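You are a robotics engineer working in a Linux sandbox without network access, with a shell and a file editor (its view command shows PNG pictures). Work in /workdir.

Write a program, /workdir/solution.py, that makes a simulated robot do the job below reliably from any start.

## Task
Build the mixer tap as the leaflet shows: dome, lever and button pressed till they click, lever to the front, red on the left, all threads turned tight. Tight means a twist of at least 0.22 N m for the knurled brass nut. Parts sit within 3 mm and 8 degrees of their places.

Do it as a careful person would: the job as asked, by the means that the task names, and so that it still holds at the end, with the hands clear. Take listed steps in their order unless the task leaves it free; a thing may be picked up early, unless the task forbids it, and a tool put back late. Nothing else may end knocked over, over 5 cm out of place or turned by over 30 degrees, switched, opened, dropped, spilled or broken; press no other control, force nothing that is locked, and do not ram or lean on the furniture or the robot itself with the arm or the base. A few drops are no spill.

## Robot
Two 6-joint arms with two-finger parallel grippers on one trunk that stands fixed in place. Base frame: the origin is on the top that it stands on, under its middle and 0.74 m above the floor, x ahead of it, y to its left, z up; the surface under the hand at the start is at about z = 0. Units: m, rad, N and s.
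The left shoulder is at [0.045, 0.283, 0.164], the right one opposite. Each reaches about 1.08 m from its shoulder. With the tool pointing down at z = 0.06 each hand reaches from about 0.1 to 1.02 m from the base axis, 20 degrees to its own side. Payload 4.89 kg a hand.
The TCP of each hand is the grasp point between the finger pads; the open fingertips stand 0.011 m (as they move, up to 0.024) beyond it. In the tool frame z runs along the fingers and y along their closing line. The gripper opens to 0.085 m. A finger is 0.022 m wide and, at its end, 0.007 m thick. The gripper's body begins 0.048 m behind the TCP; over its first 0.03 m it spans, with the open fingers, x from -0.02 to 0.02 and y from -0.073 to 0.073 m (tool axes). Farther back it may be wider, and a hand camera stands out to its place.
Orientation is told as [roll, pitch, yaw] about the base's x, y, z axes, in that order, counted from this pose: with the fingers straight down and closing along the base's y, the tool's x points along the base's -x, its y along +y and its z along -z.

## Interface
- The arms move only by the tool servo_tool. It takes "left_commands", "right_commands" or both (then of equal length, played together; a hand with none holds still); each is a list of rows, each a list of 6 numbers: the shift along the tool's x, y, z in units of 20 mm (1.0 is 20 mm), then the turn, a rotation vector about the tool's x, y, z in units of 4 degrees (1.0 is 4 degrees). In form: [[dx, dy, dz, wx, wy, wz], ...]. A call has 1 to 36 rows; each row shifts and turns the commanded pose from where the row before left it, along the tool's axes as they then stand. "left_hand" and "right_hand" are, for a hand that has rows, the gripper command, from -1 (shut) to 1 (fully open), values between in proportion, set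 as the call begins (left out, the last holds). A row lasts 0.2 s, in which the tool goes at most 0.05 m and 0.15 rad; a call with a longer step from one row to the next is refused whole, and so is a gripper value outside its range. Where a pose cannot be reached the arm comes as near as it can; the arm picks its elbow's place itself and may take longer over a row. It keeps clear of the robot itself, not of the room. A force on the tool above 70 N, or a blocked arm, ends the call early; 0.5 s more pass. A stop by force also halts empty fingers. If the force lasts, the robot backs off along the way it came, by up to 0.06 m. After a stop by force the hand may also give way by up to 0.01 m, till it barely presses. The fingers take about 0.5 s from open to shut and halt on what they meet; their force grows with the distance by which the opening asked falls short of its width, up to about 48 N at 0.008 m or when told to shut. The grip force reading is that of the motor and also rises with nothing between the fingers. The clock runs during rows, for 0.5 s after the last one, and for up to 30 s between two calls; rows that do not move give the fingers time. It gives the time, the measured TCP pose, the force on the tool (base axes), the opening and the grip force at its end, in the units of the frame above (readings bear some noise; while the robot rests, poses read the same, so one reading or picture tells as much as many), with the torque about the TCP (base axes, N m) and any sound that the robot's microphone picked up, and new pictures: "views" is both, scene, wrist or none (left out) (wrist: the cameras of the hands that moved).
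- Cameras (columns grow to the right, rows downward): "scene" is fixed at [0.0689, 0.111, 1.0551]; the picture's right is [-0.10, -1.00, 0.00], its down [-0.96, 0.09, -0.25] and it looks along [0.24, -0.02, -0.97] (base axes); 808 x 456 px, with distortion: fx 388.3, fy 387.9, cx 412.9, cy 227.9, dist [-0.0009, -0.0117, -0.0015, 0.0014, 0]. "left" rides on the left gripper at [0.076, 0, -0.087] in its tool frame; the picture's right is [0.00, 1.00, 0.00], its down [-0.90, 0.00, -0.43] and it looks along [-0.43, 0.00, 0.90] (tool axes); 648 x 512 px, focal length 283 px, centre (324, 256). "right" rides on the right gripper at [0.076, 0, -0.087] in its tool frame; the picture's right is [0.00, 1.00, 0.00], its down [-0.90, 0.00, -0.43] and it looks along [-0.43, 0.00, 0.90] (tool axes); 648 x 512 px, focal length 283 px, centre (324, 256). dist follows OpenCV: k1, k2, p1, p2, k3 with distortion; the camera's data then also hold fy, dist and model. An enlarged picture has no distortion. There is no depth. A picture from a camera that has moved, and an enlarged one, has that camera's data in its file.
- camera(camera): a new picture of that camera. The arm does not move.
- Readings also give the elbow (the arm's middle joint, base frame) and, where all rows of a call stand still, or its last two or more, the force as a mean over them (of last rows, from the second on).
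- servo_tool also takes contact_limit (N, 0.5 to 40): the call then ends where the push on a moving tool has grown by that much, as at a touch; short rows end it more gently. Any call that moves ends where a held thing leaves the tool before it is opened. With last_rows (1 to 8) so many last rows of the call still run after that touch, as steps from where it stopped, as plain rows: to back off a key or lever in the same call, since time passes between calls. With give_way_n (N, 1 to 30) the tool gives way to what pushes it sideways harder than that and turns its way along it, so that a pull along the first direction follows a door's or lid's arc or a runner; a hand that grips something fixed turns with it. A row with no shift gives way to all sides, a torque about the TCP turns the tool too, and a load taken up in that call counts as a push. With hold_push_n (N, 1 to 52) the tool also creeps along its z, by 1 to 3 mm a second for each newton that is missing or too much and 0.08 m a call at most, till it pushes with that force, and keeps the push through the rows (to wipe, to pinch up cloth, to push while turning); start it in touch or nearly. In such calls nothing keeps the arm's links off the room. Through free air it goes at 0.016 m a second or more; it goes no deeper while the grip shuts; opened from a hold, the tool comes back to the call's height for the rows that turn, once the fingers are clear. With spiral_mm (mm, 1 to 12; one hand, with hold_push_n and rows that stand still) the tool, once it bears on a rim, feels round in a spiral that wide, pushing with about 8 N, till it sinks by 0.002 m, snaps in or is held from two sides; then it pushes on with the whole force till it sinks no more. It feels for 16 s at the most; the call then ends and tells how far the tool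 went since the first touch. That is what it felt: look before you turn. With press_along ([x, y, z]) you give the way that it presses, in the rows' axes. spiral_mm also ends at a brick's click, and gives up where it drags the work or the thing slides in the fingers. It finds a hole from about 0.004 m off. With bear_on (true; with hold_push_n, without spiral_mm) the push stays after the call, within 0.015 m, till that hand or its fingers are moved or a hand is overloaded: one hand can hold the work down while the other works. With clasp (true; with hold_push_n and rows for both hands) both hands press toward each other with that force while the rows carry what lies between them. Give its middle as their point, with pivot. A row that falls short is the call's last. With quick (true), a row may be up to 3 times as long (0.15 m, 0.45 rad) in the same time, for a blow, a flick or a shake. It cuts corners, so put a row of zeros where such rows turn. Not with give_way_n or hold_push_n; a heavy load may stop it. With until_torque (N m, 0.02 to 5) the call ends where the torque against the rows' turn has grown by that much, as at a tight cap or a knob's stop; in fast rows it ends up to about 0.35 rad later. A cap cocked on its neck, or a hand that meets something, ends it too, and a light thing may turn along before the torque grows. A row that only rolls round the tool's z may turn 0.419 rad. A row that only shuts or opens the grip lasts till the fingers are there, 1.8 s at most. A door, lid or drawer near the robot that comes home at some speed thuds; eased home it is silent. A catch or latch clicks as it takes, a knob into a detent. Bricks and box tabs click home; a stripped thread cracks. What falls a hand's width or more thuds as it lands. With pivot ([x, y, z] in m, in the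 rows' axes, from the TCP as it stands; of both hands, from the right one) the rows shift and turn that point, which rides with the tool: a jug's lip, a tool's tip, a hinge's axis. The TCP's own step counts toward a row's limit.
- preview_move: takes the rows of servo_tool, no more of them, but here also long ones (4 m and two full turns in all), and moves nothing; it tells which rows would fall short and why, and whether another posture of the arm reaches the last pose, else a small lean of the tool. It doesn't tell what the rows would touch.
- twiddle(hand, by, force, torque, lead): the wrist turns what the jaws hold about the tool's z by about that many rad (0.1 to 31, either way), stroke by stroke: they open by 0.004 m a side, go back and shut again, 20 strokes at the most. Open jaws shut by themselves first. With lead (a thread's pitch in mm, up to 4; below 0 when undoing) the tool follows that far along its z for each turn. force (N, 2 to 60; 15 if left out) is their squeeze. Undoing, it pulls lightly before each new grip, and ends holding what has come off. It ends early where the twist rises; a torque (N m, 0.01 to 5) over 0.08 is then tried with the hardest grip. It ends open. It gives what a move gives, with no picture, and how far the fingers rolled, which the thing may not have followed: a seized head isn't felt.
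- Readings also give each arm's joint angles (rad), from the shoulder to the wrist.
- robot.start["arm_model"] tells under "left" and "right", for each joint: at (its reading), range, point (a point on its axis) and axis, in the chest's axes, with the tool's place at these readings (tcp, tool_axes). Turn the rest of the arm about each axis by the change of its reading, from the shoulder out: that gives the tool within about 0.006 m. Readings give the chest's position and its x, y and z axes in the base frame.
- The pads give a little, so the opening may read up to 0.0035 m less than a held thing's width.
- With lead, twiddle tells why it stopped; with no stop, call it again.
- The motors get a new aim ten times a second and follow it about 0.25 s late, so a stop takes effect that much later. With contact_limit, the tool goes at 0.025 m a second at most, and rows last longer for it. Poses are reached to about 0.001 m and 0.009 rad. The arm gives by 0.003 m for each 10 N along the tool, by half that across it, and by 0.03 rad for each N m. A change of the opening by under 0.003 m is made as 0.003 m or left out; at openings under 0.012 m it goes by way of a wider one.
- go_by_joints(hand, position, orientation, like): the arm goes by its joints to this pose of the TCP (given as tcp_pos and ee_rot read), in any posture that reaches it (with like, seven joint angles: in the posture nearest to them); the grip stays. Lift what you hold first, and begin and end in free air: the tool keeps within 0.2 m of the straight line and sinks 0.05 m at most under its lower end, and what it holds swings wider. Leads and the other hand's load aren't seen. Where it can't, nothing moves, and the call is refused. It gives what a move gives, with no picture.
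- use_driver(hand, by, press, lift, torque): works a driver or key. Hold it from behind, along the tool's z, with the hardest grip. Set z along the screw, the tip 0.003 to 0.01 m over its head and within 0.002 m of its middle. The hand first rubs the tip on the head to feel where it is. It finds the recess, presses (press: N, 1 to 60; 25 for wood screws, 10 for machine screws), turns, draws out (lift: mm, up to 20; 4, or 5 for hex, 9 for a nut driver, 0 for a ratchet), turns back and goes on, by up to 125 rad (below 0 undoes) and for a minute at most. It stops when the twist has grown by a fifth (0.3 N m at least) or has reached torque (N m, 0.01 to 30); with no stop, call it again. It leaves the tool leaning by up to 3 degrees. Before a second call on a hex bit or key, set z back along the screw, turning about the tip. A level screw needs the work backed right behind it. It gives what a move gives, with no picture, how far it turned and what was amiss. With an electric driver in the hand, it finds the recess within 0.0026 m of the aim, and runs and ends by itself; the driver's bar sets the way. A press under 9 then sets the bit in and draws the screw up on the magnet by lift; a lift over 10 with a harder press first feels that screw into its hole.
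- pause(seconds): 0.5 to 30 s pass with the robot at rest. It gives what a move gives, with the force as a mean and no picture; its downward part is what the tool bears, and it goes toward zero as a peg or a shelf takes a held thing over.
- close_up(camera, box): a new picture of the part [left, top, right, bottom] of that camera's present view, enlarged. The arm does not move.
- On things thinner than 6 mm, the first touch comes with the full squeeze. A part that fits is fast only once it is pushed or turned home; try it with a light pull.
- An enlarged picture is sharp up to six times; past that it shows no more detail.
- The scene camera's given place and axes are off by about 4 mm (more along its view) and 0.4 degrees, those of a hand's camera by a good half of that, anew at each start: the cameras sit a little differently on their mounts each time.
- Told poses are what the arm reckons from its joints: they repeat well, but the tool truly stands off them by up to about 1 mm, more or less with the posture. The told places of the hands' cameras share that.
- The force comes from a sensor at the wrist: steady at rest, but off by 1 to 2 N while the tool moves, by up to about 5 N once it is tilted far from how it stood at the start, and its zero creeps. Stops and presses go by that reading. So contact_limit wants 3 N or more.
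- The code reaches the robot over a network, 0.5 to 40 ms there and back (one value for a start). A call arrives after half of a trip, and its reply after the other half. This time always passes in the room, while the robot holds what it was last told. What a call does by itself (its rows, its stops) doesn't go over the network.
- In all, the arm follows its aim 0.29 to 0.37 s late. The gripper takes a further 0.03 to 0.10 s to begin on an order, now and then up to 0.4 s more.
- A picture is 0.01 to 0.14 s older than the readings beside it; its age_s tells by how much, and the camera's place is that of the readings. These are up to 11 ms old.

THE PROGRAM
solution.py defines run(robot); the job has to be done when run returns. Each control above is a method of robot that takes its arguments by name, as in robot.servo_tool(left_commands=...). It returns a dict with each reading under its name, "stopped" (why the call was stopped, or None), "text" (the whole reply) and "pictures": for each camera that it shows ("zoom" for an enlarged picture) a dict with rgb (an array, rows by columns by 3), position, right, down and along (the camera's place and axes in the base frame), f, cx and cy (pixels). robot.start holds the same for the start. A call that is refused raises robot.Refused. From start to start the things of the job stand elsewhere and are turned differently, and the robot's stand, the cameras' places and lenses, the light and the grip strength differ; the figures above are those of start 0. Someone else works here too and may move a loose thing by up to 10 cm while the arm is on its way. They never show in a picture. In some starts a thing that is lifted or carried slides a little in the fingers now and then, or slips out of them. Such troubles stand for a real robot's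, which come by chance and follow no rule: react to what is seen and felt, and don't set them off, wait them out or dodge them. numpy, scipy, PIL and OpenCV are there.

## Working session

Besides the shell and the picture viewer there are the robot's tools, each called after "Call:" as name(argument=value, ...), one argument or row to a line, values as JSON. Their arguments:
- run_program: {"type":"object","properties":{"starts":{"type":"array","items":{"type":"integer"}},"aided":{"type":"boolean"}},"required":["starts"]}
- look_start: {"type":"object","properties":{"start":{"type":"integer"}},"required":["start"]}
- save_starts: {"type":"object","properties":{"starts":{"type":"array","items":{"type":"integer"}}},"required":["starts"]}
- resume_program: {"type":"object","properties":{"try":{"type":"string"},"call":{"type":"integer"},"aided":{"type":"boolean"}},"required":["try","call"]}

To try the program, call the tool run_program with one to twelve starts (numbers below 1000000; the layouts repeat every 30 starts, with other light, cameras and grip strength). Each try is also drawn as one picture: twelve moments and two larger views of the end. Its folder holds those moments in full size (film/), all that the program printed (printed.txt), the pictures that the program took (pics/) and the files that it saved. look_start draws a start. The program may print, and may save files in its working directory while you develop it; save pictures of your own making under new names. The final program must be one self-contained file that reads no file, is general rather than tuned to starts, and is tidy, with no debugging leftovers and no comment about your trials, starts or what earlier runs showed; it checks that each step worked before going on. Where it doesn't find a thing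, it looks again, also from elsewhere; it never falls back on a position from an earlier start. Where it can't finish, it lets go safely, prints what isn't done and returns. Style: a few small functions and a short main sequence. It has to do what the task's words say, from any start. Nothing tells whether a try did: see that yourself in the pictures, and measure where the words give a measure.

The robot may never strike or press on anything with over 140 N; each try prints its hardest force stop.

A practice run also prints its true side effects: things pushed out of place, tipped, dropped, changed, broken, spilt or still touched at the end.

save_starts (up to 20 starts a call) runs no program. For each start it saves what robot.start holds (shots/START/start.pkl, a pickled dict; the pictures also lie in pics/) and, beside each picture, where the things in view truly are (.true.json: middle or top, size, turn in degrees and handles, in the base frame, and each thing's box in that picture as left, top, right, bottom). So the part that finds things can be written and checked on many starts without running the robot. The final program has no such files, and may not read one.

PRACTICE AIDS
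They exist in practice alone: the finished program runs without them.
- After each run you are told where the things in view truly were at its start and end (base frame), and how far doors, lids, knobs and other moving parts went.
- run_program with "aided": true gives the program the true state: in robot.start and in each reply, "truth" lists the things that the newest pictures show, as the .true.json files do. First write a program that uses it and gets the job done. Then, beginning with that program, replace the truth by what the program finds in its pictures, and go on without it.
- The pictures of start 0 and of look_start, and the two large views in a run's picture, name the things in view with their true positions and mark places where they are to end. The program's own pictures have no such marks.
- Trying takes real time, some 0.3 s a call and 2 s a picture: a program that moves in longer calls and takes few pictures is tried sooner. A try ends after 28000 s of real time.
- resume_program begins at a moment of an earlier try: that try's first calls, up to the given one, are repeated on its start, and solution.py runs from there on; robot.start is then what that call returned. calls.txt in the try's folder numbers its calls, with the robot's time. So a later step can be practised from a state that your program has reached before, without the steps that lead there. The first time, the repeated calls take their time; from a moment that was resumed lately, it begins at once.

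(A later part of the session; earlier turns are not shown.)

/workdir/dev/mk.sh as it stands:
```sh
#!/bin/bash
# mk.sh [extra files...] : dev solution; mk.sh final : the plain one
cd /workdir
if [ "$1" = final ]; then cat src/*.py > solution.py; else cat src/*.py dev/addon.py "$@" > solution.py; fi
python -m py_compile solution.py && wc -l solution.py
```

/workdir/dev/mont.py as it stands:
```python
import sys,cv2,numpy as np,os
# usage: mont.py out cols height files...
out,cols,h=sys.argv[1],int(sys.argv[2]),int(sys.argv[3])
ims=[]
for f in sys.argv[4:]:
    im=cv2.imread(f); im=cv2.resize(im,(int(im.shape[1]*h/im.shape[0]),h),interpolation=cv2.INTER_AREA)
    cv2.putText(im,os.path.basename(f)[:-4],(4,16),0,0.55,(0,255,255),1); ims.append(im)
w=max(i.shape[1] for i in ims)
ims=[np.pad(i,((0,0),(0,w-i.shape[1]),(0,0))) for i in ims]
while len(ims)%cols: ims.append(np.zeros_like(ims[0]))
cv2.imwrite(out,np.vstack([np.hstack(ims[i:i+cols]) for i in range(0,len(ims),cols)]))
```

```bash
cd /workdir; cat src/g_job.py; cat dev/addon.py
```

```text
# ---------------------------------------------------------------- the job

def pointing(yaw, lean=0):
    return spin(Z, yaw) @ spin(Y, lean) @ DOWN


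class Job:
    def __init__(self, robot):
        self.robot, self.arms = robot, (Arm(robot, 'left'), Arm(robot, 'right'))
        self.bench = Bench(board=shift(340), leaflet=shift(490))
        self.built, self.fast, self.surveys = [], set(), 0

    # ------------------------------------------------ getting about

    def other(self, arm):
        return self.arms[arm is self.arms[0]]

    def space(self, arm, but=None):
        other = self.other(arm)
        return Space(self.bench, but, [(hand_shape(other.opening), other.tool)])

    def route(self, arm, goal, width=None):
        load = load_of(arm.part, arm.held) if arm.part else None
        return self.space(arm, but=arm.part).route(arm, arm.aim, arm.joints, goal, max(width or 0, arm.opening), load)

    def travel(self, arm, goal, width=None):
        route = self.route(arm, goal, width)
        if not route:
            raise Trouble(f'no clear way for the {arm.side} arm')
        arm.go(route[0], width)

    def park(self, arm):
        goal = shift(450, 420 * arm.sign, 350) @ DOWN
        if apart(arm.tool, goal) > 0.01:
            self.travel(arm, goal)

    # ------------------------------------------------ looking

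    def overview(self, arm, again):
        """An overhead view from this arm's side; each time again from a different place."""
        x, y, z, yaw, lean = ((360, 110, 400, 0, 12), (420, 220, 380, -25, 15), (300, 60, 380, 15, 0))[again % 3]
        self.park(self.other(arm))
        self.travel(arm, shift(x, y * arm.sign, z) @ pointing(yaw * arm.sign, lean), width=85)
        whole = self.robot.camera(camera=arm.side)['pictures'][arm.side]
        height, width = whole['rgb'].shape[:2]
        tiles = [arm.zoom(width * i / 3, height * j / 3, width * (i + 1) / 3, height * (j + 1) / 3)
                 for i in range(3) for j in range(2)]
        return [arm.view(picture) for picture in (whole, *tiles)]

    def find_bench(self):
        """Finds the board and the leaflet behind it."""
        for again, arm in enumerate(self.arms * 3):
            self.park(self.other(arm))
            self.travel(arm, shift(360 + 20 * again, 80 * arm.sign, 420) @ pointing(0, 8 - 3 * again), width=85)
            views = [arm.view(self.robot.camera(camera=arm.side)['pictures'][arm.side])]
            board, quality = best(fit(BOARD, shift(340), views, (130, 150, 0, 0, 12), effort=k) for k in (2, 3))
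            leaflet, seen = best(fit(LEAFLET, board @ shift(150), views, (45, 170, 0, 0, 12), effort=k) for k in (2, 3))
            if min(quality, seen) > SEEN:
                self.bench = Bench(board, leaflet)
                return
        raise Trouble('the board and the leaflet were not found')

    def calibrate(self, arm):
        """Finds how the camera sits on the hand, from several looks at the column's top; gives where that is."""
        top, tools, seen = apply(self.bench.board, (0, 0, 0.129)), [], []
        self.park(self.other(arm))
        for yaw, lean, at in ((100, -25, (0, 0, 85)), (40, 0, (30, 0, 50)), (0, 22, (30, 25, 100)),
                              (-60, -25, (0, -20, 85)), (-120, 0, (0, 0, 70))):
            self.travel(arm, pose(top) @ pointing((yaw - 30) * arm.sign, lean) @ inv(shift(*at)), width=85)
            view = arm.view(arm.picture(top[None], border=32))
            T, quality = fit(COLUMN, self.bench.board, [view], (7, 7, 5, 0.3, 0), effort=2)
            if quality > SEEN:
                tools.append(arm.tool @ arm.mount)
                seen.append(apply(inv(view.camera) @ T, (0, 0, 0.129)))
        if len(seen) < 3:
            raise Trouble(f'the {arm.side} camera does not show the column')

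        def errors(x):
            misses = [(apply(inv(T @ pose(x[:3], turn(x[3:6]))), x[6:]) - p) / (0.25, 0.25, 0.5) for T, p in zip(tools, seen)]
            return np.r_[np.ravel(misses), x[:3] / 2.5, x[3:6] / 4, (x[8] - 0.129) / 0.7] / MM

        x = least_squares(errors, np.r_[np.zeros(6), top], x_scale=MM, loss='soft_l1', f_scale=2).x
        arm.mount = arm.mount @ pose(x[:3], turn(x[3:6]))
        return x[6:] - (0, 0, 0.129)

    def set_up(self):
        self.find_bench()
        self.bench.board[:3, 3] = np.mean([self.calibrate(arm) for arm in self.arms], axis=0)
        self.bench.places = {part: self.bench.board @ shift(*part.home) for part in PARTS}
        self.survey()

    def survey(self):
        """Checks where the parts not yet built are, and searches for those that aren't where they were."""
        arms = sorted(self.arms, key=lambda arm: abs(arm.tool[1, 3]))
        views = [overhead(self.overview(arm, self.surveys)) for arm in arms]
        self.surveys += 1
        loose, places = [p for p in PARTS if p not in self.built and not self.holder(p)], self.bench.places
        for part in [p for p in loose if p in places]:
            T, quality = fit(part.shape, places[part], views, (2, 2, 1, 1, 2 * part.keyed), self.bench.things(but=part))
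            if quality < SEEN:
                del places[part]
        for part in [p for p in loose if p not in places]:
            T, quality = search(part, self.bench, views)
            if quality > 0.7 * SEEN:
                places[part] = T

    def views_of(self, arm, shape, T, border=8, tool=None):
        """Enlarged views of a thing at T: of its hub and, if it is long, of all of it."""
        hub = shape.cloud[shape.cloud[:, 0] > -0.03]
        return [arm.view(arm.picture(apply(T, points), border), tool)
                for points in ([hub] if len(hub) == len(shape.cloud) else [hub, shape.cloud])]

    def look(self, arm, part):
        """Measures a part from where the hand is; forgets its place if it is not there."""
        T, others = self.bench.places.pop(part), self.bench.things()
        for border, reach, tilt in ((8, 4, 4), (30, 15, 15), (8, 4, 4)):
            views = self.views_of(arm, part.shape, T, border)
            found, quality = fit_part(part, T, views, (reach, reach, reach * 0.7, tilt, tilt * part.keyed), others,
                                      effort=1 + 2 * (reach > 4))
            if quality > SEEN and reach == 4:
                self.bench.places[part] = found
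                return found
            T = found if reach > 4 else T
        raise Trouble('it is not where it was')

    def look_in_hand(self, arm):
        """Measures how the part sits in the fingers."""
        views = self.views_of(arm, arm.part.shape, arm.tool @ arm.held, border=10, tool=np.eye(4))
        held, quality = best(fit_part(arm.part, arm.held, views, spread, effort=effort) for spread, effort in (
            ((1.5, 0.7, 1.5, 2, 3 * arm.part.keyed), 1), ((6, 0.7, 6, 14, 12 * arm.part.keyed), 3)))
        if quality > 0.7 * SEEN:
            arm.held = held

    # ------------------------------------------------ picking up

    def holder(self, part):
        return next((arm for arm in self.arms if arm.part is part), None)

    def pick_up(self, part):
        """Takes the part with the handiest grasp there is; one that it can be built with, if that can be had."""
        T, space = self.bench.places[part], Space(self.bench, but=part)
        options = [(awkwardness(arm, T @ variants[0].tool) + variants[0].cost + 100 * (not variants[0].for_building)
                    + 10 * apart(arm.tool, T), arm, variants)
                   for variants in grasps(part) if angle((T @ variants[0].tool)[:3, 2], -Z) < 50 for arm in self.arms]
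        for cost, arm, variants in sorted(options, key=lambda option: option[0]):
            grasp = next((g for g in variants if cost < np.inf and can_take(space, part, T, g)), None)
            if not grasp or not grasp.for_building and not self.second_grasps(part, inv(grasp.tool), grasp.width):
                continue
            way = self.approach(arm, part, T, grasp)
            if way:
                arm.go(way, grasp.opening)
                self.take(arm, part, grasp)
                arm.go(line(arm.aim, shift(z=35) @ arm.aim, step=15))
                return
        del self.bench.places[part]
        raise Trouble('no hand can get at it')

    def approach(self, arm, part, T, grasp):
        """The way to a grasp's standoff, if the arm can get there, take the part and bring it to the tap."""
        tool, held = T @ grasp.tool, inv(grasp.tool)
        route = self.route(arm, tool @ STANDOFF, grasp.opening)
        if not route:
            return None
        space, lifted = Space(self.bench, but=part), shift(z=35) @ tool
        onward = line(tool @ STANDOFF, tool) + line(tool, lifted)
        joints = space.reach(arm, onward, route[1])
        if joints is not None and grasp.for_building:
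            goal = shift(z=part.entry - part.seat + 25) @ seat_tools(arm, part, self.bench.board, held)[0]
            _, joints = space.route(arm, lifted, joints, goal, grasp.width, load_of(part, held)) or (None, None)
        if joints is None:
            return None
        if not self.holder(part):
            self.park(self.other(arm))
        return route[0] if arm.can_follow(route[0] + onward) else None

    def take(self, arm, part, grasp):
        """From the standoff: looks, moves in and shuts the fingers."""
        T = self.look(arm, part)
        tool = T @ grasp.tool
        if apart(arm.tool, tool @ STANDOFF) > 0.02 or self.space(arm, but=part).blocks(tool, grasp.width, 0.5):
            raise Trouble('it lies differently than it seemed')
        arm.go(line(arm.aim, tool @ shift(z=-35)))
        if arm.feel(tool, limit=8) and apart(arm.tool, tool) > 1.5 * MM:
            arm.go(line(arm.aim, tool @ STANDOFF))
            del self.bench.places[part]
            raise Trouble('the fingers met something on the way in')
        arm.grip(0)
        if abs(arm.opening - grasp.width + 1) > 3.5:
            arm.grip(grasp.opening)
            arm.go(line(arm.aim, tool @ STANDOFF))
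            raise Trouble('the fingers missed it')
        arm.part, arm.width, arm.held = part, grasp.width, inv(arm.tool) @ self.bench.places.pop(part)

    # ------------------------------------------------ passing it from hand to hand

    def second_grasps(self, part, held, width):
        """The grasps for building that leave room for a hand that holds the part so."""
        hand = apply(inv(held), hand_shape(width + 8).cloud)
        chosen = (next((g for g in variants if fits_round(part, g)
                        and not any(hand_hits(hand, g.tool @ shift(z=-back), g.opening, 3) for back in (0, 25, 50))), None)
                  for variants in grasps(part) if variants[0].for_building and variants[0].cost < 7)
        return [grasp for grasp in chosen if grasp]

    def meetings(self, giver, grasps_):
        """Poses of the giving hand, with the grasp for the other one, the handiest first."""
        taker, options = self.other(giver), []
        for at, side, lean, roll in itertools.product(((0, 0, 260), (-60, 0, 330)), (0, 30, -30), (15, 45, 70, 90),
                                                      range(0, 360, 30)):
            tool = spin(Z, side) @ spin(X, -lean * giver.sign) @ pointing(roll)
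            tool = pose(self.bench.board[:3, 3]) @ shift(*at) @ pose(-apply(tool, giver.held[:3, 3])) @ tool
            for grasp in grasps_:
                second = tool @ giver.held @ grasp.tool
                cost = sum(awkwardness(arm, T) ** 2 / 60 + 30 * abs(T[0, 2]) + 150 * max(0, arm.sign * T[1, 2])
                           for arm, T in ((giver, tool), (taker, second)))
                options.append((cost + grasp.cost + 100 * tool[2, 3], tool, grasp))
        return [option[1:] for option in sorted(options, key=lambda option: option[0])[:200]]

    def hand_over(self, giver):
        """The other hand takes the part the right way round."""
        part, taker = giver.part, self.other(giver)
        self.park(taker)
        self.look_in_hand(giver)
        for tool, grasp in self.meetings(giver, self.second_grasps(part, giver.held, giver.width)):
            T, route = tool @ giver.held, self.route(giver, tool)
            if route and self.route(taker, T @ grasp.tool @ STANDOFF) and giver.can_follow(route[0]):
                giver.go(route[0])
                self.bench.places[part] = giver.tool @ giver.held
                try:
                    way = self.approach(taker, part, self.bench.places[part], grasp)
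                    if way:
                        taker.go(way, grasp.opening)
                        self.take(taker, part, grasp)
                        giver.let_go()
                        giver.go(line(giver.aim, giver.aim @ STANDOFF))
                        return
                finally:
                    self.bench.places.pop(part, None)
        raise Trouble('the hands cannot meet')

    # ------------------------------------------------ putting it on

    def mate(self, part):
        """The shape and pose of what a part is aimed at, and the height (m) of its top."""
        mate = next((p for p in PARTS if p.name == part.mate), None)
        if not mate:
            return COLUMN, self.bench.board, [thing for thing in self.bench.things() if thing[0] is not COLUMN]
        yaw = turn_of(inv(self.bench.board) @ self.bench.places[mate])[2] / DEG
        return mate.shape, self.bench.board @ shift(z=mate.seat) @ spin(Z, yaw), self.bench.things(but=mate)

    def bring_over(self, arm):
        """Carries the part to beside and above the tap, where the camera sees past it to the mate."""
        part = arm.part
        shape, T, _ = self.mate(part)
        rim = apply(T, shape.points[shape.points[:, 2] > shape.points[:, 2].max() - 0.002])
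        blinds = (part.shape, arm.held), (hand_shape(arm.opening), np.eye(4))
        self.park(self.other(arm))
        for seated in seat_tools(arm, part, self.bench.board, arm.held):
            tools = [shift(z=part.entry - part.seat + 45) @ seated @ shift(x, y)
                     for x, y in ((-25, 0), (-40, 0), (-25, 30), (-25, -30), (-55, 0), (-40, 45), (-40, -45))]
            for tool in sorted(tools, key=lambda U: round(8 * hidden(apply(inv(U), rim), arm.mount[:3, 3], blinds).mean())):
                route = self.route(arm, tool)
                if route and arm.can_follow(route[0] + line(tool, seated)):
                    return arm.go(route[0])
        raise Trouble('the hand cannot bring it to the tap')

    def aim_at_tap(self, arm):
        """Looks at the held part and at its mate; gives the hand's pose with the part home."""
        part = arm.part
        self.look_in_hand(arm)
        shape, T, others = self.mate(part)
        T, quality = fit(shape, T, self.views_of(arm, shape, T), (4, 4, 1.5, 0.3, 3 * (part.mate != 'column')),
                         [*others, (part.shape, arm.tool @ arm.held)], effort=2)
        if quality < 0.8 * SEEN:
            raise Trouble(f'the {part.mate} is not to be seen')
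        seat = pose((*T[:2, 3], self.bench.board[2, 3]), turn(turn_of(T)[2] * Z)) @ shift(z=part.seat)
        if not part.keyed:
            seat = seat @ spin(Z, turn_of(inv(seat) @ arm.tool @ arm.held)[2] / DEG)
        return seat @ inv(arm.held)

    def put_on(self, arm):
        """Brings the part down on the tap as far as the fingers can take it, and lets go."""
        part = arm.part
        self.bring_over(arm)
        seated = self.aim_at_tap(arm)

        def height():
            return apply(inv(self.bench.board), (arm.tool @ arm.held)[:3, 3])[2] / MM

        def at(z):
            return shift(z=z - part.seat) @ seated

        above = at(part.entry + 25)
        arm.go(line(arm.aim, above) + line(above, at(part.entry + 4), step=15))
        arm.clicked, unloaded = False, arm.force
        if arm.feel(at(max(part.entry - 5, part.seat)), limit=7, step=1.5) and height() > part.entry - 2:
            arm.push(10, spiral_mm=3)
            if height() > part.entry - 2:
                arm.go(line(arm.aim, above, step=15))
                raise Trouble('it does not go on')
            seated = shift(z=part.seat - height()) @ arm.aim
        space = Space(self.bench, but=part)
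        lowest = next(z for z in np.arange(part.seat - 5, part.entry) if not space.blocks(at(max(z, part.seat)), arm.width, 1))
        if lowest < height():
            arm.feel(at(lowest), limit=8 if part.name == 'nut' else 18, step=3)
        arm.ease_off(unloaded)
        self.bench.places[part] = arm.tool @ arm.held
        arm.let_go()
        arm.go(line(arm.aim, shift(z=max(30, part.entry - height() + 10)) @ arm.aim))
        if arm.clicked:
            self.fast.add(part)

    # ------------------------------------------------ making it fast

    def inspect(self, arm, part):
        """Looks at a part on the tap; gives how far (mm) it stands above its seat."""
        at = self.bench.board @ shift(z=max(part.seat + part.top[1] / 2, 95))
        self.travel(arm, at @ pointing(-40 * arm.sign, -15) @ shift(z=-105), width=70)
        T = self.look(arm, part)
        if not self.bench.on_tap(part, T):
            raise Trouble('it does not sit on the tap')
        return (inv(self.bench.board) @ T)[2, 3] / MM - part.seat

    def upright_over(self, arm, part, height):
        """The pose of a hand pointing straight down with its TCP height (mm) over the part's foot."""
        return pose(self.bench.places[part][:3, 3]) @ shift(z=height) @ pointing(-40 * arm.sign)

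    def press(self, arm, part):
        """Presses the part home with the fingertips, no harder than it takes."""
        opening, top = part.top
        touching = self.upright_over(arm, part, top + tip(opening))
        self.travel(arm, shift(z=max(30, 150 - part.seat - top)) @ touching, width=opening)
        arm.go(line(arm.aim, shift(z=5) @ touching))
        arm.clicked = False
        arm.feel(shift(z=-4) @ touching, limit=5, step=2)
        for newtons in (20, 35, 50):
            if not arm.clicked and (part.clicks or newtons == 20 or self.proud(arm, part) > 0.7):
                arm.push(newtons, rows=8)
        arm.go(line(arm.aim, shift(z=max(30, 150 - part.seat - top)) @ touching))
        self.fast.add(part)

    def proud(self, arm, part):
        """How far (mm) the fingertips on a part's top show it to stand above its seat."""
        return (inv(self.bench.board) @ arm.tool)[2, 3] / MM - tip(arm.opening) - part.top[1] - part.seat

    def screw_tight(self, arm, part):
        height, width, depth, _ = part.grips[0]
        tool = self.upright_over(arm, part, height - depth + 2 + tip(width))
        self.travel(arm, shift(z=40) @ tool, width=width + 12)
        arm.feel(tool, limit=8)
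        for _ in range(4):
            reply = arm.note(self.robot.twiddle(hand=arm.side, by=12, force=30, torque=0.4, lead=1.5))
            if reply['stopped']:
                break
        arm.go(line(arm.aim, shift(z=45) @ arm.aim))
        if 'twist' not in str(reply['stopped']):
            raise Trouble('it does not come tight')
        self.fast.add(part)

    def secure(self, part):
        """Checks a part on the tap, and presses or screws it home if it isn't; gives whether it is."""
        arm = min(self.arms, key=lambda arm: apart(arm.tool, self.bench.places[part]))
        self.park(self.other(arm))
        if self.inspect(arm, part) < 1.5 and (part in self.fast or not (part.clicks or part.name == 'nut')):
            return True
        (self.screw_tight if part.name == 'nut' else self.press)(arm, part)

    # ------------------------------------------------ one part from wherever it is to its place

    def advance(self, part):
        """Does the next thing that the part needs; gives True once it is home."""
        arm, T = self.holder(part), self.bench.places.get(part)
        if arm:
            from_above = angle(arm.held[:3, 2], -Z) < 45 and abs(arm.width - part.grips[0][1]) < 1
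            return self.put_on(arm) if from_above else self.hand_over(arm)
        if T is None:
            return self.survey()
        return self.secure(part) if self.bench.on_tap(part, T) else self.pick_up(part)

    def build(self, part):
        for _ in range(24):
            try:
                if self.advance(part):
                    return self.built.append(part)
            except Trouble as trouble:
                print(f'{part.name}: {trouble}')
        raise Trouble(f'the {part.name} could not be fitted')

    def finish(self):
        for arm in self.arms:
            self.park(arm)


def run(robot):
    job = Job(robot)
    try:
        job.set_up()
        for part in PARTS:
            job.build(part)
        print('The tap is built.')
    except (Trouble, robot.Refused) as trouble:
        print(f'Stopped: {trouble}. Not done:', ', '.join(part.name for part in PARTS if part not in job.built))
    job.finish()


# ======================= DEV ADD-ON (logging only) =======================
import pickle, time, functools, sys
np.set_printoptions(suppress=True, linewidth=200, precision=2)
LOG = open('log.txt', 'w'); REC = []; STATE = dict(t=0, calls=0, truth={}, pics=0)
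def log(*a): print(f"[{STATE['t']:.0f}s c{STATE['calls']}]", *a, file=LOG, flush=True)
def sp(T): return f'{T[:3,3]*1e3} r{turn_of(T)/DEG}'
class Proxy:
    def __init__(s, r): s.r, s.start, s.Refused = r, r.start, r.Refused
    def __getattr__(s, n):
        f = getattr(s.r, n)
        def g(**kw):
            r = f(**kw); STATE['calls'] += 1; STATE['t'] = r.get('time_s', STATE['t'])
            for t in r.get('truth', []): STATE['truth'][t['name'] + (str(t['centre'][0]) if t['name'] == 'glide ring' else '')] = t
            STATE['last'] = r.get('truth', STATE.get('last', []))
            for p in r.get('pictures', {}).values(): p['call'] = STATE['calls']
            ex = [l for l in r['text'].split('\n') if l and not l.startswith(('left_', 'right_', 'chest', 'time_s', 'left joints', 'right joints', 'head pan'))]
            if n in ('twiddle',) or (n == 'servo_tool' and (ex or 'contact_limit' in kw or 'hold_push_n' in kw)) or (n == 'preview_move' and 'every row' not in r['text']):
                side = kw.get('hand') or ('left' if 'left_commands' in kw else 'right')
                log('   ', n, {k: v for k, v in kw.items() if k in ('contact_limit', 'hold_push_n', 'spiral_mm')}, *([np.array(r[side + '_tcp_pos']) * 1e3, 'F', r[side + '_wrist_force'], 'w', round(r[side + '_opening'] * 1e3, 1)] if side + '_tcp_pos' in r else []), str(ex)[:170])
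            return r
        return g
_View_init = View.__init__
def _vi(s, picture, camera, hand):
    _View_init(s, picture, camera, hand); s.call = picture.get('call')
View.__init__ = _vi
def _name(shape): return next((p.name for p in PARTS if p.shape is shape), None) or {id(BOARD): 'BOARD', id(COLUMN): 'COLUMN', id(LEAFLET): 'LEAFLET', id(HOLDERS): 'HOLDERS'}.get(id(shape), 'hand')
_fit, _fit_part, _search, DEPTH = fit, fit_part, search, [0]
TRUE = {'base ring': 'tap base ring', 'spout': 'tap spout', 'cartridge': 'tap cartridge', 'nut': 'knurled brass nut', 'dome': 'tap dome', 'lever': 'tap lever', 'button': 'hot and cold button'}
def truth_of(name, near):
    c = [t for t in STATE.get('last', []) if t['name'] == TRUE.get(name, 'glide ring' if 'glide' in name else name)]
    if not c: return ''
    t = min(c, key=lambda t: np.linalg.norm(np.array(t['centre']) - near))
    return f"TRUE {np.array(t['centre'])*1e3} yaw {t['yaw']+90:.0f} tilt {t['tilt']}"
def _wrap(f, kind):
    def g(what, guess, views, spread, others=(), effort=1):
        DEPTH[0] += 1
        try: T, q = f(what, guess, views, spread, others, effort)
        finally: DEPTH[0] -= 1
        if DEPTH[0] == 0:
            shape = getattr(what, 'shape', what); name = _name(shape); P = apply(T, shape.cloud); mid = (P.min(0) + P.max(0)) / 2
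            inhand = np.allclose(views[0].hand[0][1], np.eye(4))
            D = inv(guess) @ T
            log(f'  fit {name} q={q:.2f}', 'INHAND' if inhand else '', f'd={(T-guess)[:3,3]*1e3} dr={turn_of(D)/DEG}', f'at {T[:3,3]*1e3}' if inhand or name.isupper() else f'mid {mid*1e3} yaw {np.degrees(np.arctan2(T[1,0],T[0,0])):.1f} tilt {angle(T[:3,2],Z):.1f} {truth_of(name, mid)}', 'pics', [v.call for v in views])
            REC.append(dict(name=name, kind=kind, guess=guess, spread=spread, effort=effort, T=T, q=q, others=[(_name(s), U) for s, U in others], views=[dict(call=v.call, camera=v.camera, f=v.f, centre=v.centre, tool=v.hand[0][1], opening=getattr(v.hand[0][0], 'opening', 85)) for v in views], truth=STATE.get('last')))
        return T, q
    return g
fit, fit_part = _wrap(_fit, 'fit'), _wrap(_fit_part, 'fit_part')
def search(part, bench, views):
    DEPTH[0] += 1; t = time.process_time()
    try: T, q = _search(part, bench, views)
    finally: DEPTH[0] -= 1
    P = apply(T, part.shape.cloud); mid = (P.min(0) + P.max(0)) / 2
    log(f'  search {part.name} q={q:.2f} mid {mid*1e3} yaw {np.degrees(np.arctan2(T[1,0],T[0,0])):.1f} tilt {angle(T[:3,2],Z):.1f}', truth_of(part.name, mid), f'{time.process_time()-t:.1f}s')
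    REC.append(dict(name=part.name, kind='search', T=T, q=q, board=bench.board, leaflet=bench.leaflet, places={p.name: U for p, U in bench.places.items()}, views=[v.call for v in views], truth=dict(STATE['truth'])))
    return T, q
_overhead = overhead
def overhead(views):
    v = _overhead(views); v.call = f'top{views[0].call}'
    cv2.imwrite(v.call + '.png', v.rgb[..., ::-1]); REC.append(dict(kind='top', call=v.call, camera=v.camera, f=v.f, centre=v.centre, tool=v.hand[0][1]))
    return v
_hand_shape = hand_shape
def hand_shape(width, boxes=slice(None)):
    s = _hand_shape(width, boxes); s.opening = width; return s
def _step(name):
    f = getattr(Job, name)
    def g(self, *a, **k):
        log(name, *[getattr(x, 'name', None) or getattr(x, 'side', None) or (f'grasp {sp(x.tool @ DOWN)} open {x.opening} b={x.for_building}' if isinstance(x, Grasp) else '') for x in a])
        try: r = f(self, *a, **k)
        except Trouble as e: log('  TROUBLE in', name, e); raise
        if name == 'calibrate': log('  ->', r * 1e3, 'mount', a[0].mount[:3, 3] * 1e3)
        if name == 'inspect': log('  -> proud', round(r, 2))
        return r
    setattr(Job, name, g)
for _n in ('find_bench', 'calibrate', 'survey', 'pick_up', 'take', 'hand_over', 'put_on', 'inspect', 'press', 'screw_tight', 'finish'): _step(_n)
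_run = run
def run(robot):
    try: (globals().get('dev_run') or _run)(Proxy(robot))
    finally:
        log('cpu', round(time.process_time())); pickle.dump(REC, open('rec.pkl', 'wb'))
```

```bash
cd /workdir; cat runs/020_start10/log.txt | cut -c1-220; ls runs/020_start10 runs/020_start10/pics | head -40; cat dev/x_setup.py; cat dev/eng.py; ls dev
```

```text
[0s c0] find_bench
[6s c3]   fit BOARD q=0.93  d=[-4.88 21.84  0.  ] dr=[-0.    0.   -0.04] at [335.12  21.84   0.  ] pics [3]
[6s c3]   fit BOARD q=0.93  d=[-4.88 21.84  0.  ] dr=[-0.    0.   -0.04] at [335.12  21.84   0.  ] pics [3]
[6s c3]   fit LEAFLET q=0.92  d=[  25.68 -125.41    0.  ] dr=[0.   0.   2.44] at [ 510.79 -103.68   -0.  ] pics [3]
[6s c3]   fit LEAFLET q=0.92  d=[  25.68 -125.41    0.  ] dr=[0.   0.   2.44] at [ 510.8  -103.69   -0.  ] pics [3]
[6s c3] calibrate left
[14s c5]   fit COLUMN q=0.82  d=[-1.23 -1.09  2.01] dr=[-0.05  0.    0.  ] at [333.89  20.75   2.01] pics [5]
[18s c7]   fit COLUMN q=0.78  d=[ 1.13 -0.53  1.52] dr=[0.07 0.02 0.  ] at [336.24  21.31   1.52] pics [7]
[22s c9]   fit COLUMN q=0.83  d=[ 1.54 -1.13  0.95] dr=[ 0.19  0.13 -0.  ] at [336.65  20.71   0.95] pics [9]
[27s c11]   fit COLUMN q=0.76  d=[ 0.78 -2.8   1.36] dr=[-0.03  0.12 -0.  ] at [335.89  19.04   1.36] pics [11]
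[32s c13]   fit COLUMN q=0.74  d=[-0.99 -3.85  1.22] dr=[0.01 0.04 0.  ] at [334.13  17.99   1.22] pics [13]
[32s c13]   -> [334.91  19.89   0.11] mount [ 77.33  -0.52 -85.53]
[32s c13] calibrate right
[45s c16]   fit COLUMN q=0.73  d=[-2.7   0.31  1.34] dr=[0.22 0.09 0.  ] at [332.41  22.15   1.34] pics [16]
[50s c18]   fit COLUMN q=0.73  d=[-2.45 -3.76  2.3 ] dr=[-0.08  0.23 -0.  ] at [332.66  18.08   2.3 ] pics [18]
[54s c20]   fit COLUMN q=0.80  d=[ 0.03 -4.41  3.38] dr=[-0.08  0.15 -0.  ] at [335.15  17.43   3.38] pics [20]
[59s c22]   fit COLUMN q=0.78  d=[ 1.7  -4.4   1.48] dr=[ 0.08 -0.07  0.  ] at [336.82  17.44   1.48] pics [22]
[63s c24]   fit COLUMN q=0.76  d=[ 2.91 -1.56  2.2 ] dr=[ 0.08 -0.13 -0.  ] at [338.03  20.29   2.2 ] pics [24]
[63s c24]   -> [335.21  19.65   0.07] mount [ 74.05   0.95 -84.55]
[63s c24] survey
[82s c42]   fit base ring q=0.83  d=[-0.49 -0.14 -0.22] dr=[-0.12  0.33 -0.  ] mid [204.7  154.74  25.86] yaw -0.0 tilt 0.4 TRUE [205. 155.  26.] yaw 0 tilt 0 pics ['top27', 'top36']
[82s c42]   fit lower glide ring q=0.87  d=[-0.6   0.33 -0.84] dr=[0.66 0.11 0.  ] mid [289.66 275.11  28.25] yaw -0.0 tilt 0.7 TRUE [290. 275.  29.] yaw 0 tilt 0 pics ['top27', 'top36']
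[82s c42]   fit spout q=0.77  d=[-0.64  0.2  -0.51] dr=[ 0.61  0.26 -0.12] mid [335.72 184.68  48.45] yaw -0.2 tilt 0.7 TRUE [336. 185.  49.] yaw 0 tilt 0 pics ['top27', 'top36']
[82s c42]   fit lower glide ring q=0.86  d=[-0.51  0.14 -0.45] dr=[ 0.57  0.09 -0.  ] mid [199.75 275.    28.64] yaw -0.0 tilt 0.6 TRUE [200. 275.  29.] yaw 0 tilt 0 pics ['top27', 'top36']
[82s c42]   fit cartridge q=0.19  d=[ 4.54  0.27 -1.9 ] dr=[-0.49 -0.62  0.17] mid [ 207.8  -114.71   44.11] yaw 0.1 tilt 0.8 TRUE [477.  -4.  17.] yaw 180 tilt 90 pics ['top27', 'top36']
[82s c42]   fit nut q=0.91  d=[-0.6  -0.32 -0.07] dr=[-0.54 -0.01 -0.  ] mid [ 299.35 -130.46   26.52] yaw -0.0 tilt 0.5 TRUE [ 300. -130.   26.] yaw 0 tilt 0 pics ['top27', 'top36']
[82s c42]   fit dome q=0.92  d=[-0.6  -0.15 -0.7 ] dr=[0.41 0.48 0.  ] mid [ 394.4  -130.49   31.  ] yaw -0.0 tilt 0.6 TRUE [ 395. -130.   32.] yaw 0 tilt 0 pics ['top27', 'top36']
[82s c42]   fit lever q=0.80  d=[-0.6  -0.45 -0.61] dr=[-1.01  0.23  0.11] mid [ 353.8  -235.53   37.05] yaw 0.1 tilt 1.0 TRUE [ 354. -235.   38.] yaw 0 tilt 0 pics ['top27', 'top36']
[82s c42]   fit button q=0.89  d=[-0.68 -0.12 -0.21] dr=[-0.54  0.22  0.05] mid [ 204.22 -225.16   28.89] yaw 0.0 tilt 0.6 TRUE [ 205. -225.   29.] yaw 0 tilt 0 pics ['top27', 'top36']
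[82s c42]   search cartridge q=0.92 mid [476.47  -4.45  16.7 ] yaw -90.3 tilt 88.4 TRUE [477.  -4.  17.] yaw 180 tilt 90 6.7s
[82s c42] cpu 17
runs/020_start10:
calls.txt
film
film.png
log.txt
pics
printed.txt
rec.pkl
solution.py
top27.png
top36.png

runs/020_start10/pics:
000_left.json
000_left.png
000_right.json
000_right.png
000_scene.json
000_scene.png
004_left.json
004_left.png
007_zoom.json
007_zoom.png
009_zoom.json
009_zoom.png
012_zoom.json
012_zoom.png
015_zoom.json
015_zoom.png
017_zoom.json
017_zoom.png
022_zoom.json
022_zoom.png
024_zoom.json
024_zoom.png
027_zoom.json
027_zoom.png
030_zoom.json
030_zoom.png
032_zoom.json
def dev_run(robot):
    job = Job(robot); job.set_up()
import pickle,sys,time,glob,json
for f in sorted(glob.glob('/workdir/src/[a-e]_*.py')): exec(open(f).read())
np.set_printoptions(suppress=True,linewidth=200,precision=2)
def told(p): 
    R=np.array([p['right'],p['down'],p['along']]).T
    return pose(p['position'],Rotation.from_matrix(R).as_matrix())
def draw(view,things,others=(),scale=1,col=(255,0,255)):
    im=cv2.cvtColor(view.rgb,cv2.COLOR_RGB2BGR); im=cv2.resize(im,None,fx=scale,fy=scale,interpolation=cv2.INTER_CUBIC)
    for s,T in things:
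        o=Outline(s,T,view,[t for t in things if t[1] is not T]+list(others))
        if not len(o.points): continue
        for u,v in (view.project(apply(T,o.points))+0.5)*scale-0.5: cv2.circle(im,(int(round(u*8)),int(round(v*8))),9,col,-1,cv2.LINE_AA,3)
    return im
def mont(ims,out,cols,h=None):
    if h: ims=[cv2.resize(im,(int(im.shape[1]*h/im.shape[0]),h),interpolation=cv2.INTER_AREA) for im in ims]
    H=max(i.shape[0] for i in ims); w=max(i.shape[1] for i in ims)
    ims=[np.pad(i,((0,H-i.shape[0]),(0,w-i.shape[1]),(0,0))) for i in ims]
    while len(ims)%cols: ims.append(np.zeros_like(ims[0]))
    cv2.imwrite(out,np.vstack([np.hstack(ims[i:i+cols]) for i in range(0,len(ims),cols)]))
def label(im,t):
    cv2.putText(im,t,(4,22),0,0.7,(0,0,0),4); cv2.putText(im,t,(4,22),0,0.7,(0,255,255),2); return im
def geofit(make,p0,sig,views,Ts,spread,iters=(6,4,3,3),others=lambda j,T:(),own=0.00008):
    p=np.array(p0,float); Ts=list(Ts); O=np.zeros(3)
    for reach in iters:
        S=make(*p); rows=[]; rhs=[]; n=len(views); dS=[]
        for k in range(len(p)):
            q=p.copy(); q[k]+=1e-5; S2=make(*q); dS.append((S2.points-S.points)/1e-5 if S2.points.shape==S.points.shape else 0*S.points)
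        idx={tuple(x):i for i,x in enumerate(np.c_[S.points,S.tangents])}
        for j,(v,T) in enumerate(zip(views,Ts)):
            o=Outline(S,T,v,others(j,T)); ii=[idx[tuple(x)] for x in np.c_[o.points,o.tangents]]
            J,off,w=o.equations(T,O,reach); w=np.sqrt(w/0.003)
            A=np.zeros((len(off),len(p)+6+6*n))
            for k in range(len(p)): A[:,k]=(J[:,:3]*(dS[k][ii]@T[:3,:3].T)).sum(1)
            A[:,len(p):len(p)+6]=J; A[:,len(p)+6+6*j:len(p)+12+6*j]=J
            rows.append(A*w[:,None]); rhs.append(off*w)
        s=np.r_[sig,np.maximum(spread,.001)*np.repeat([MM,DEG],3),([own]*3+[own*10]*3)*n]
        A=np.vstack(rows+[np.diag(1/s)]); b=np.concatenate(rhs+[np.r_[(p0-p)/np.array(sig),np.zeros(6+6*n)]])
        x=np.linalg.lstsq(A,b,rcond=None)[0]; p+=x[:len(p)]
        Ts=[nudged(T,(x[len(p):len(p)+6]+x[len(p)+6+6*j:len(p)+12+6*j])[None],O)[0] for j,T in enumerate(Ts)]
    return p,Ts
H.pkl
addon.py
eng.py
g1.py
g2.py
g3.py
geo_m.py
land.py
lib0.py
meas.py
meas2.py
meas3.py
meas4.py
mk.sh
mont.py
t1.py
x_setup.py
```

```bash
cd /workdir; python dev/mont.py /tmp/m.png 2 700 runs/020_start10/top*.png
```

```text
(no output)
```

View /tmp/m.png

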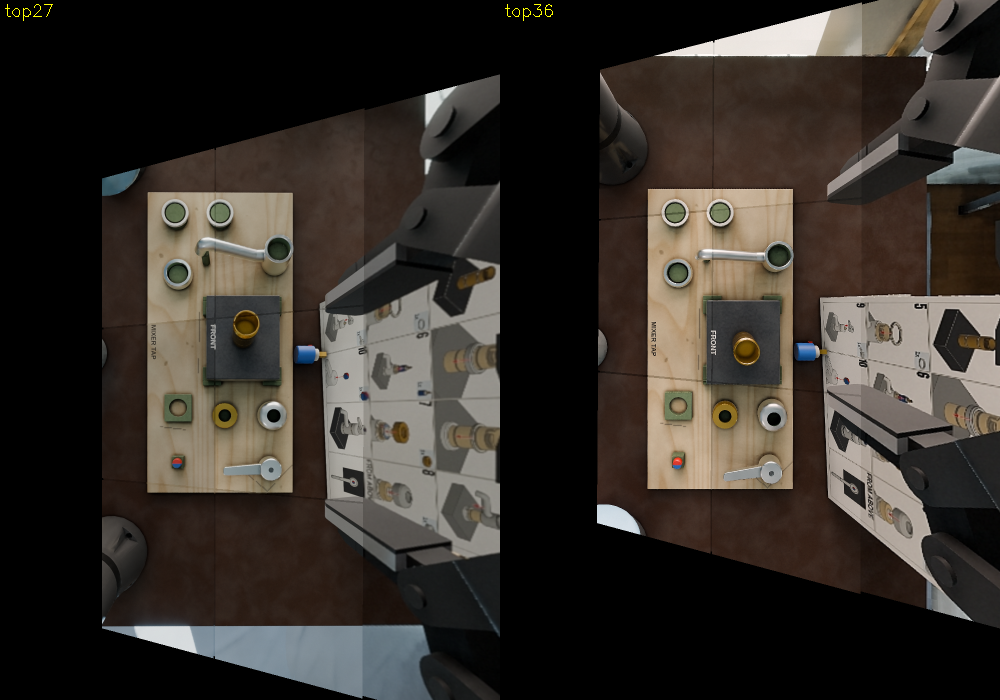

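```bash
cd /workdir; dev/mk.sh
```

```text
1274 solution.py
```

Call:
run_program(
  starts=[2,0,10],
  aided=true,
)

```text
start 2: the program ran to its end; ended at 525 s after 345 calls; force stops 0; side effects: none; picture: runs/021_start2/film.png
truly, at the start (base frame, m): tap base ring middle [0.255, 0.155, 0.026], turned -90.0 degrees; glide ring middle [0.25, 0.275, 0.029], turned -90.0 degrees; tap spout middle [0.386, 0.185, 0.049], turned -90.0 degrees; glide ring middle [0.34, 0.275, 0.029], turned -90.0 degrees; tap cartridge middle [0.23, 0.076, 0.046], turned -111.0 degrees; knurled brass nut middle [0.35, -0.13, 0.026], turned -90.0 degrees; tap dome middle [0.445, -0.13, 0.032], turned -90.0 degrees; tap lever middle [0.404, -0.235, 0.038], turned -90.0 degrees; hot and cold button middle [0.255, -0.225, 0.029], turned -90.0 degrees; tap leaflet middle [0.645, -0.065, 0.133], turned -95.0 degrees; tap body middle [0.385, 0.02, 0.072], turned -90.0 degrees; tap kit board middle [0.34, 0.02, 0.023], turned -90.0 degrees
truly, at the end (base frame, m): tap base ring middle [0.385, 0.02, 0.058], turned -90.0 degrees; glide ring middle [0.385, 0.019, 0.113], turned -89.0 degrees; tap spout middle [0.319, 0.019, 0.1], turned -90.0 degrees; glide ring middle [0.385, 0.02, 0.065], turned -90.0 degrees; tap cartridge middle [0.384, 0.02, 0.127], turned -87.0 degrees; knurled brass nut middle [0.35, -0.13, 0.026], turned -90.0 degrees; tap dome middle [0.445, -0.13, 0.032], turned -90.0 degrees; tap lever middle [0.404, -0.235, 0.038], turned -90.0 degrees; hot and cold button middle [0.255, -0.225, 0.029], turned -90.0 degrees
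lower glide ring: the left arm did not get there (None)
cartridge: the left arm did not get there (None)
cartridge: it does not sit on the tap
cartridge: it slipped out of the fingers
cartridge: no hand can get at it
cartridge: no hand can get at it
cartridge: no hand can get at it
cartridge: no hand can get at it
cartridge: no hand can get at it
cartridge: no hand can get at it
cartridge: it is not where it was
cartridge: no hand can get at it
cartridge: no hand can get at it
Stopped: the cartridge could not be fitted. Not done: cartridge, nut, dome, lever, button

start 0: the program ran to its end; ended at 868 s after 464 calls; force stops 0; side effects: none; picture: runs/021_start0/film.png
truly, at the start (base frame, m): tap base ring middle [0.205, 0.155, 0.026], turned -90.0 degrees; glide ring middle [0.2, 0.275, 0.029], turned -90.0 degrees; tap spout middle [0.432, 0.213, 0.038], turned 2.0 degrees; glide ring middle [0.29, 0.275, 0.029], turned -90.0 degrees; tap cartridge middle [0.156, 0.076, 0.046], turned 63.0 degrees; knurled brass nut middle [0.3, -0.13, 0.026], turned -90.0 degrees; tap dome middle [0.395, -0.13, 0.032], turned -90.0 degrees; tap lever middle [0.354, -0.235, 0.038], turned -90.0 degrees; hot and cold button middle [0.205, -0.225, 0.029], turned -90.0 degrees; tap leaflet middle [0.578, 0.045, 0.133], turned -90.0 degrees; tap body middle [0.335, 0.02, 0.072], turned -90.0 degrees; tap kit board middle [0.29, 0.02, 0.023], turned -90.0 degrees
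truly, at the end (base frame, m): tap base ring middle [0.337, 0.021, 0.058], turned -90.0 degrees; glide ring middle [0.337, 0.021, 0.113], turned -90.0 degrees; tap spout middle [0.27, 0.02, 0.1], turned -88.0 degrees; glide ring middle [0.337, 0.021, 0.065], turned -91.0 degrees; tap cartridge middle [0.335, 0.022, 0.126], turned -90.0 degrees; knurled brass nut middle [0.337, 0.021, 0.125], turned -105.0 degrees; tap dome middle [0.337, 0.021, 0.129], turned -97.0 degrees; tap lever middle [0.355, -0.234, 0.038], turned -90.0 degrees; hot and cold button middle [0.207, -0.224, 0.029], turned -90.0 degrees
 hand): the held thing left the tool; the commanded pose is now the measured one)
dome: the right arm did not get there (stopped in row 2 (right hand): the held thing left the tool; the commanded pose is now the measured one)
dome: the right arm did not get there (stopped in row 2 (right hand): the held thing left the tool; the commanded pose is now the measured one)
dome: the right arm did not get there (stopped in row 2 (right hand): the held thing left the tool; the commanded pose is now the measured one)
dome: the right arm did not get there (stopped in row 2 (right hand): the held thing left the tool; the commanded pose is now the measured one)
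dome: the right arm did not get there (None)
dome: the right arm did not get there (stopped in row 2 (right hand): the held thing left the tool; the commanded pose is now the measured one)
dome: the right arm did not get there (stopped in row 2 (right hand): the held thing left the tool; the commanded pose is now the measured one)
dome: the right arm did not get there (stopped in row 2 (right hand): the held thing left the tool; the commanded pose is now the measured one)
dome: the right arm did not get there (stopped in row 2 (right hand): the held thing left the tool; the commanded pose is now the measured one)
dome: the right arm did not get there (stopped in row 2 (right hand): the held thing left the tool; the commanded pose is now the measured one)
dome: the right arm did not get there (stopped in row 2 (right hand): the held thing left the tool; the commanded pose is now the measured one)
dome: the right arm did not get there (stopped in row 2 (right hand): the held thing left the tool; the commanded pose is now the measured one)
dome: the right arm did not get there (stopped in row 2 (right hand): the held thing left the tool; the commanded pose is now the measured one)
dome: the right arm did not get there (stopped in row 2 (right hand): the held thing left the tool; the commanded pose is now the measured one)
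dome: the right arm did not get there (stopped in row 2 (right hand): the held thing left the tool; the commanded pose is now the measured one)
dome: the right arm did not get there (stopped in row 2 (right hand): the held thing left the tool; the commanded pose is now the measured one)
dome: the right arm did not get there (stopped in row 2 (right hand): the held thing left the tool; the commanded pose is now the measured one)
Stopped: the dome could not be fitted. Not done: dome, lever, button

start 10: the program ran to its end; ended at 770 s after 592 calls; force stops 0; side effects: none; picture: runs/021_start10/film.png
truly, at the start (base frame, m): tap base ring middle [0.205, 0.155, 0.026], turned -90.0 degrees; glide ring middle [0.2, 0.275, 0.029], turned -90.0 degrees; tap spout middle [0.336, 0.185, 0.049], turned -90.0 degrees; glide ring middle [0.29, 0.275, 0.029], turned -90.0 degrees; tap cartridge middle [0.477, -0.004, 0.017], turned 90.0 degrees; knurled brass nut middle [0.3, -0.13, 0.026], turned -90.0 degrees; tap dome middle [0.395, -0.13, 0.032], turned -90.0 degrees; tap lever middle [0.354, -0.235, 0.038], turned -90.0 degrees; hot and cold button middle [0.205, -0.225, 0.029], turned -90.0 degrees; tap leaflet middle [0.604, -0.101, 0.133], turned -88.0 degrees
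truly, at the end (base frame, m): tap base ring middle [0.335, 0.02, 0.058], turned -90.0 degrees; glide ring middle [0.336, 0.019, 0.113], turned -90.0 degrees; tap spout middle [0.269, 0.02, 0.1], turned -90.0 degrees; glide ring middle [0.336, 0.02, 0.065], turned -89.0 degrees; tap cartridge middle [0.334, 0.02, 0.127], turned -89.0 degrees; knurled brass nut middle [0.293, -0.125, 0.027], turned -88.0 degrees; tap dome middle [0.395, -0.13, 0.032], turned -90.0 degrees; tap lever middle [0.354, -0.235, 0.038], turned -90.0 degrees; hot and cold button middle [0.205, -0.225, 0.029], turned -90.0 degrees; tap leaflet middle [0.604, -0.101, 0.133], turned -88.0 degrees
base ring: it does not sit on the tap
base ring: no hand can get at it
base ring: no hand can get at it
base ring: no hand can get at it
base ring: no hand can get at it
base ring: no hand can get at it
base ring: no hand can get at it
base ring: no hand can get at it
base ring: no hand can get at it
base ring: no hand can get at it
base ring: no hand can get at it
lower glide ring: it does not sit on the tap
lower glide ring: it lies differently than it seemed
cartridge: the right arm did not get there (None)
cartridge: the right arm did not get there (None)
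nut: it slipped out of the fingers
nut: no hand can get at it
nut: no hand can get at it
nut: no hand can get at it
nut: no hand can get at it
nut: no hand can get at it
nut: no hand can get at it
nut: no hand can get at it
nut: no hand can get at it
nut: no hand can get at it
Stopped: the nut could not be fitted. Not done: nut, dome, lever, button
```

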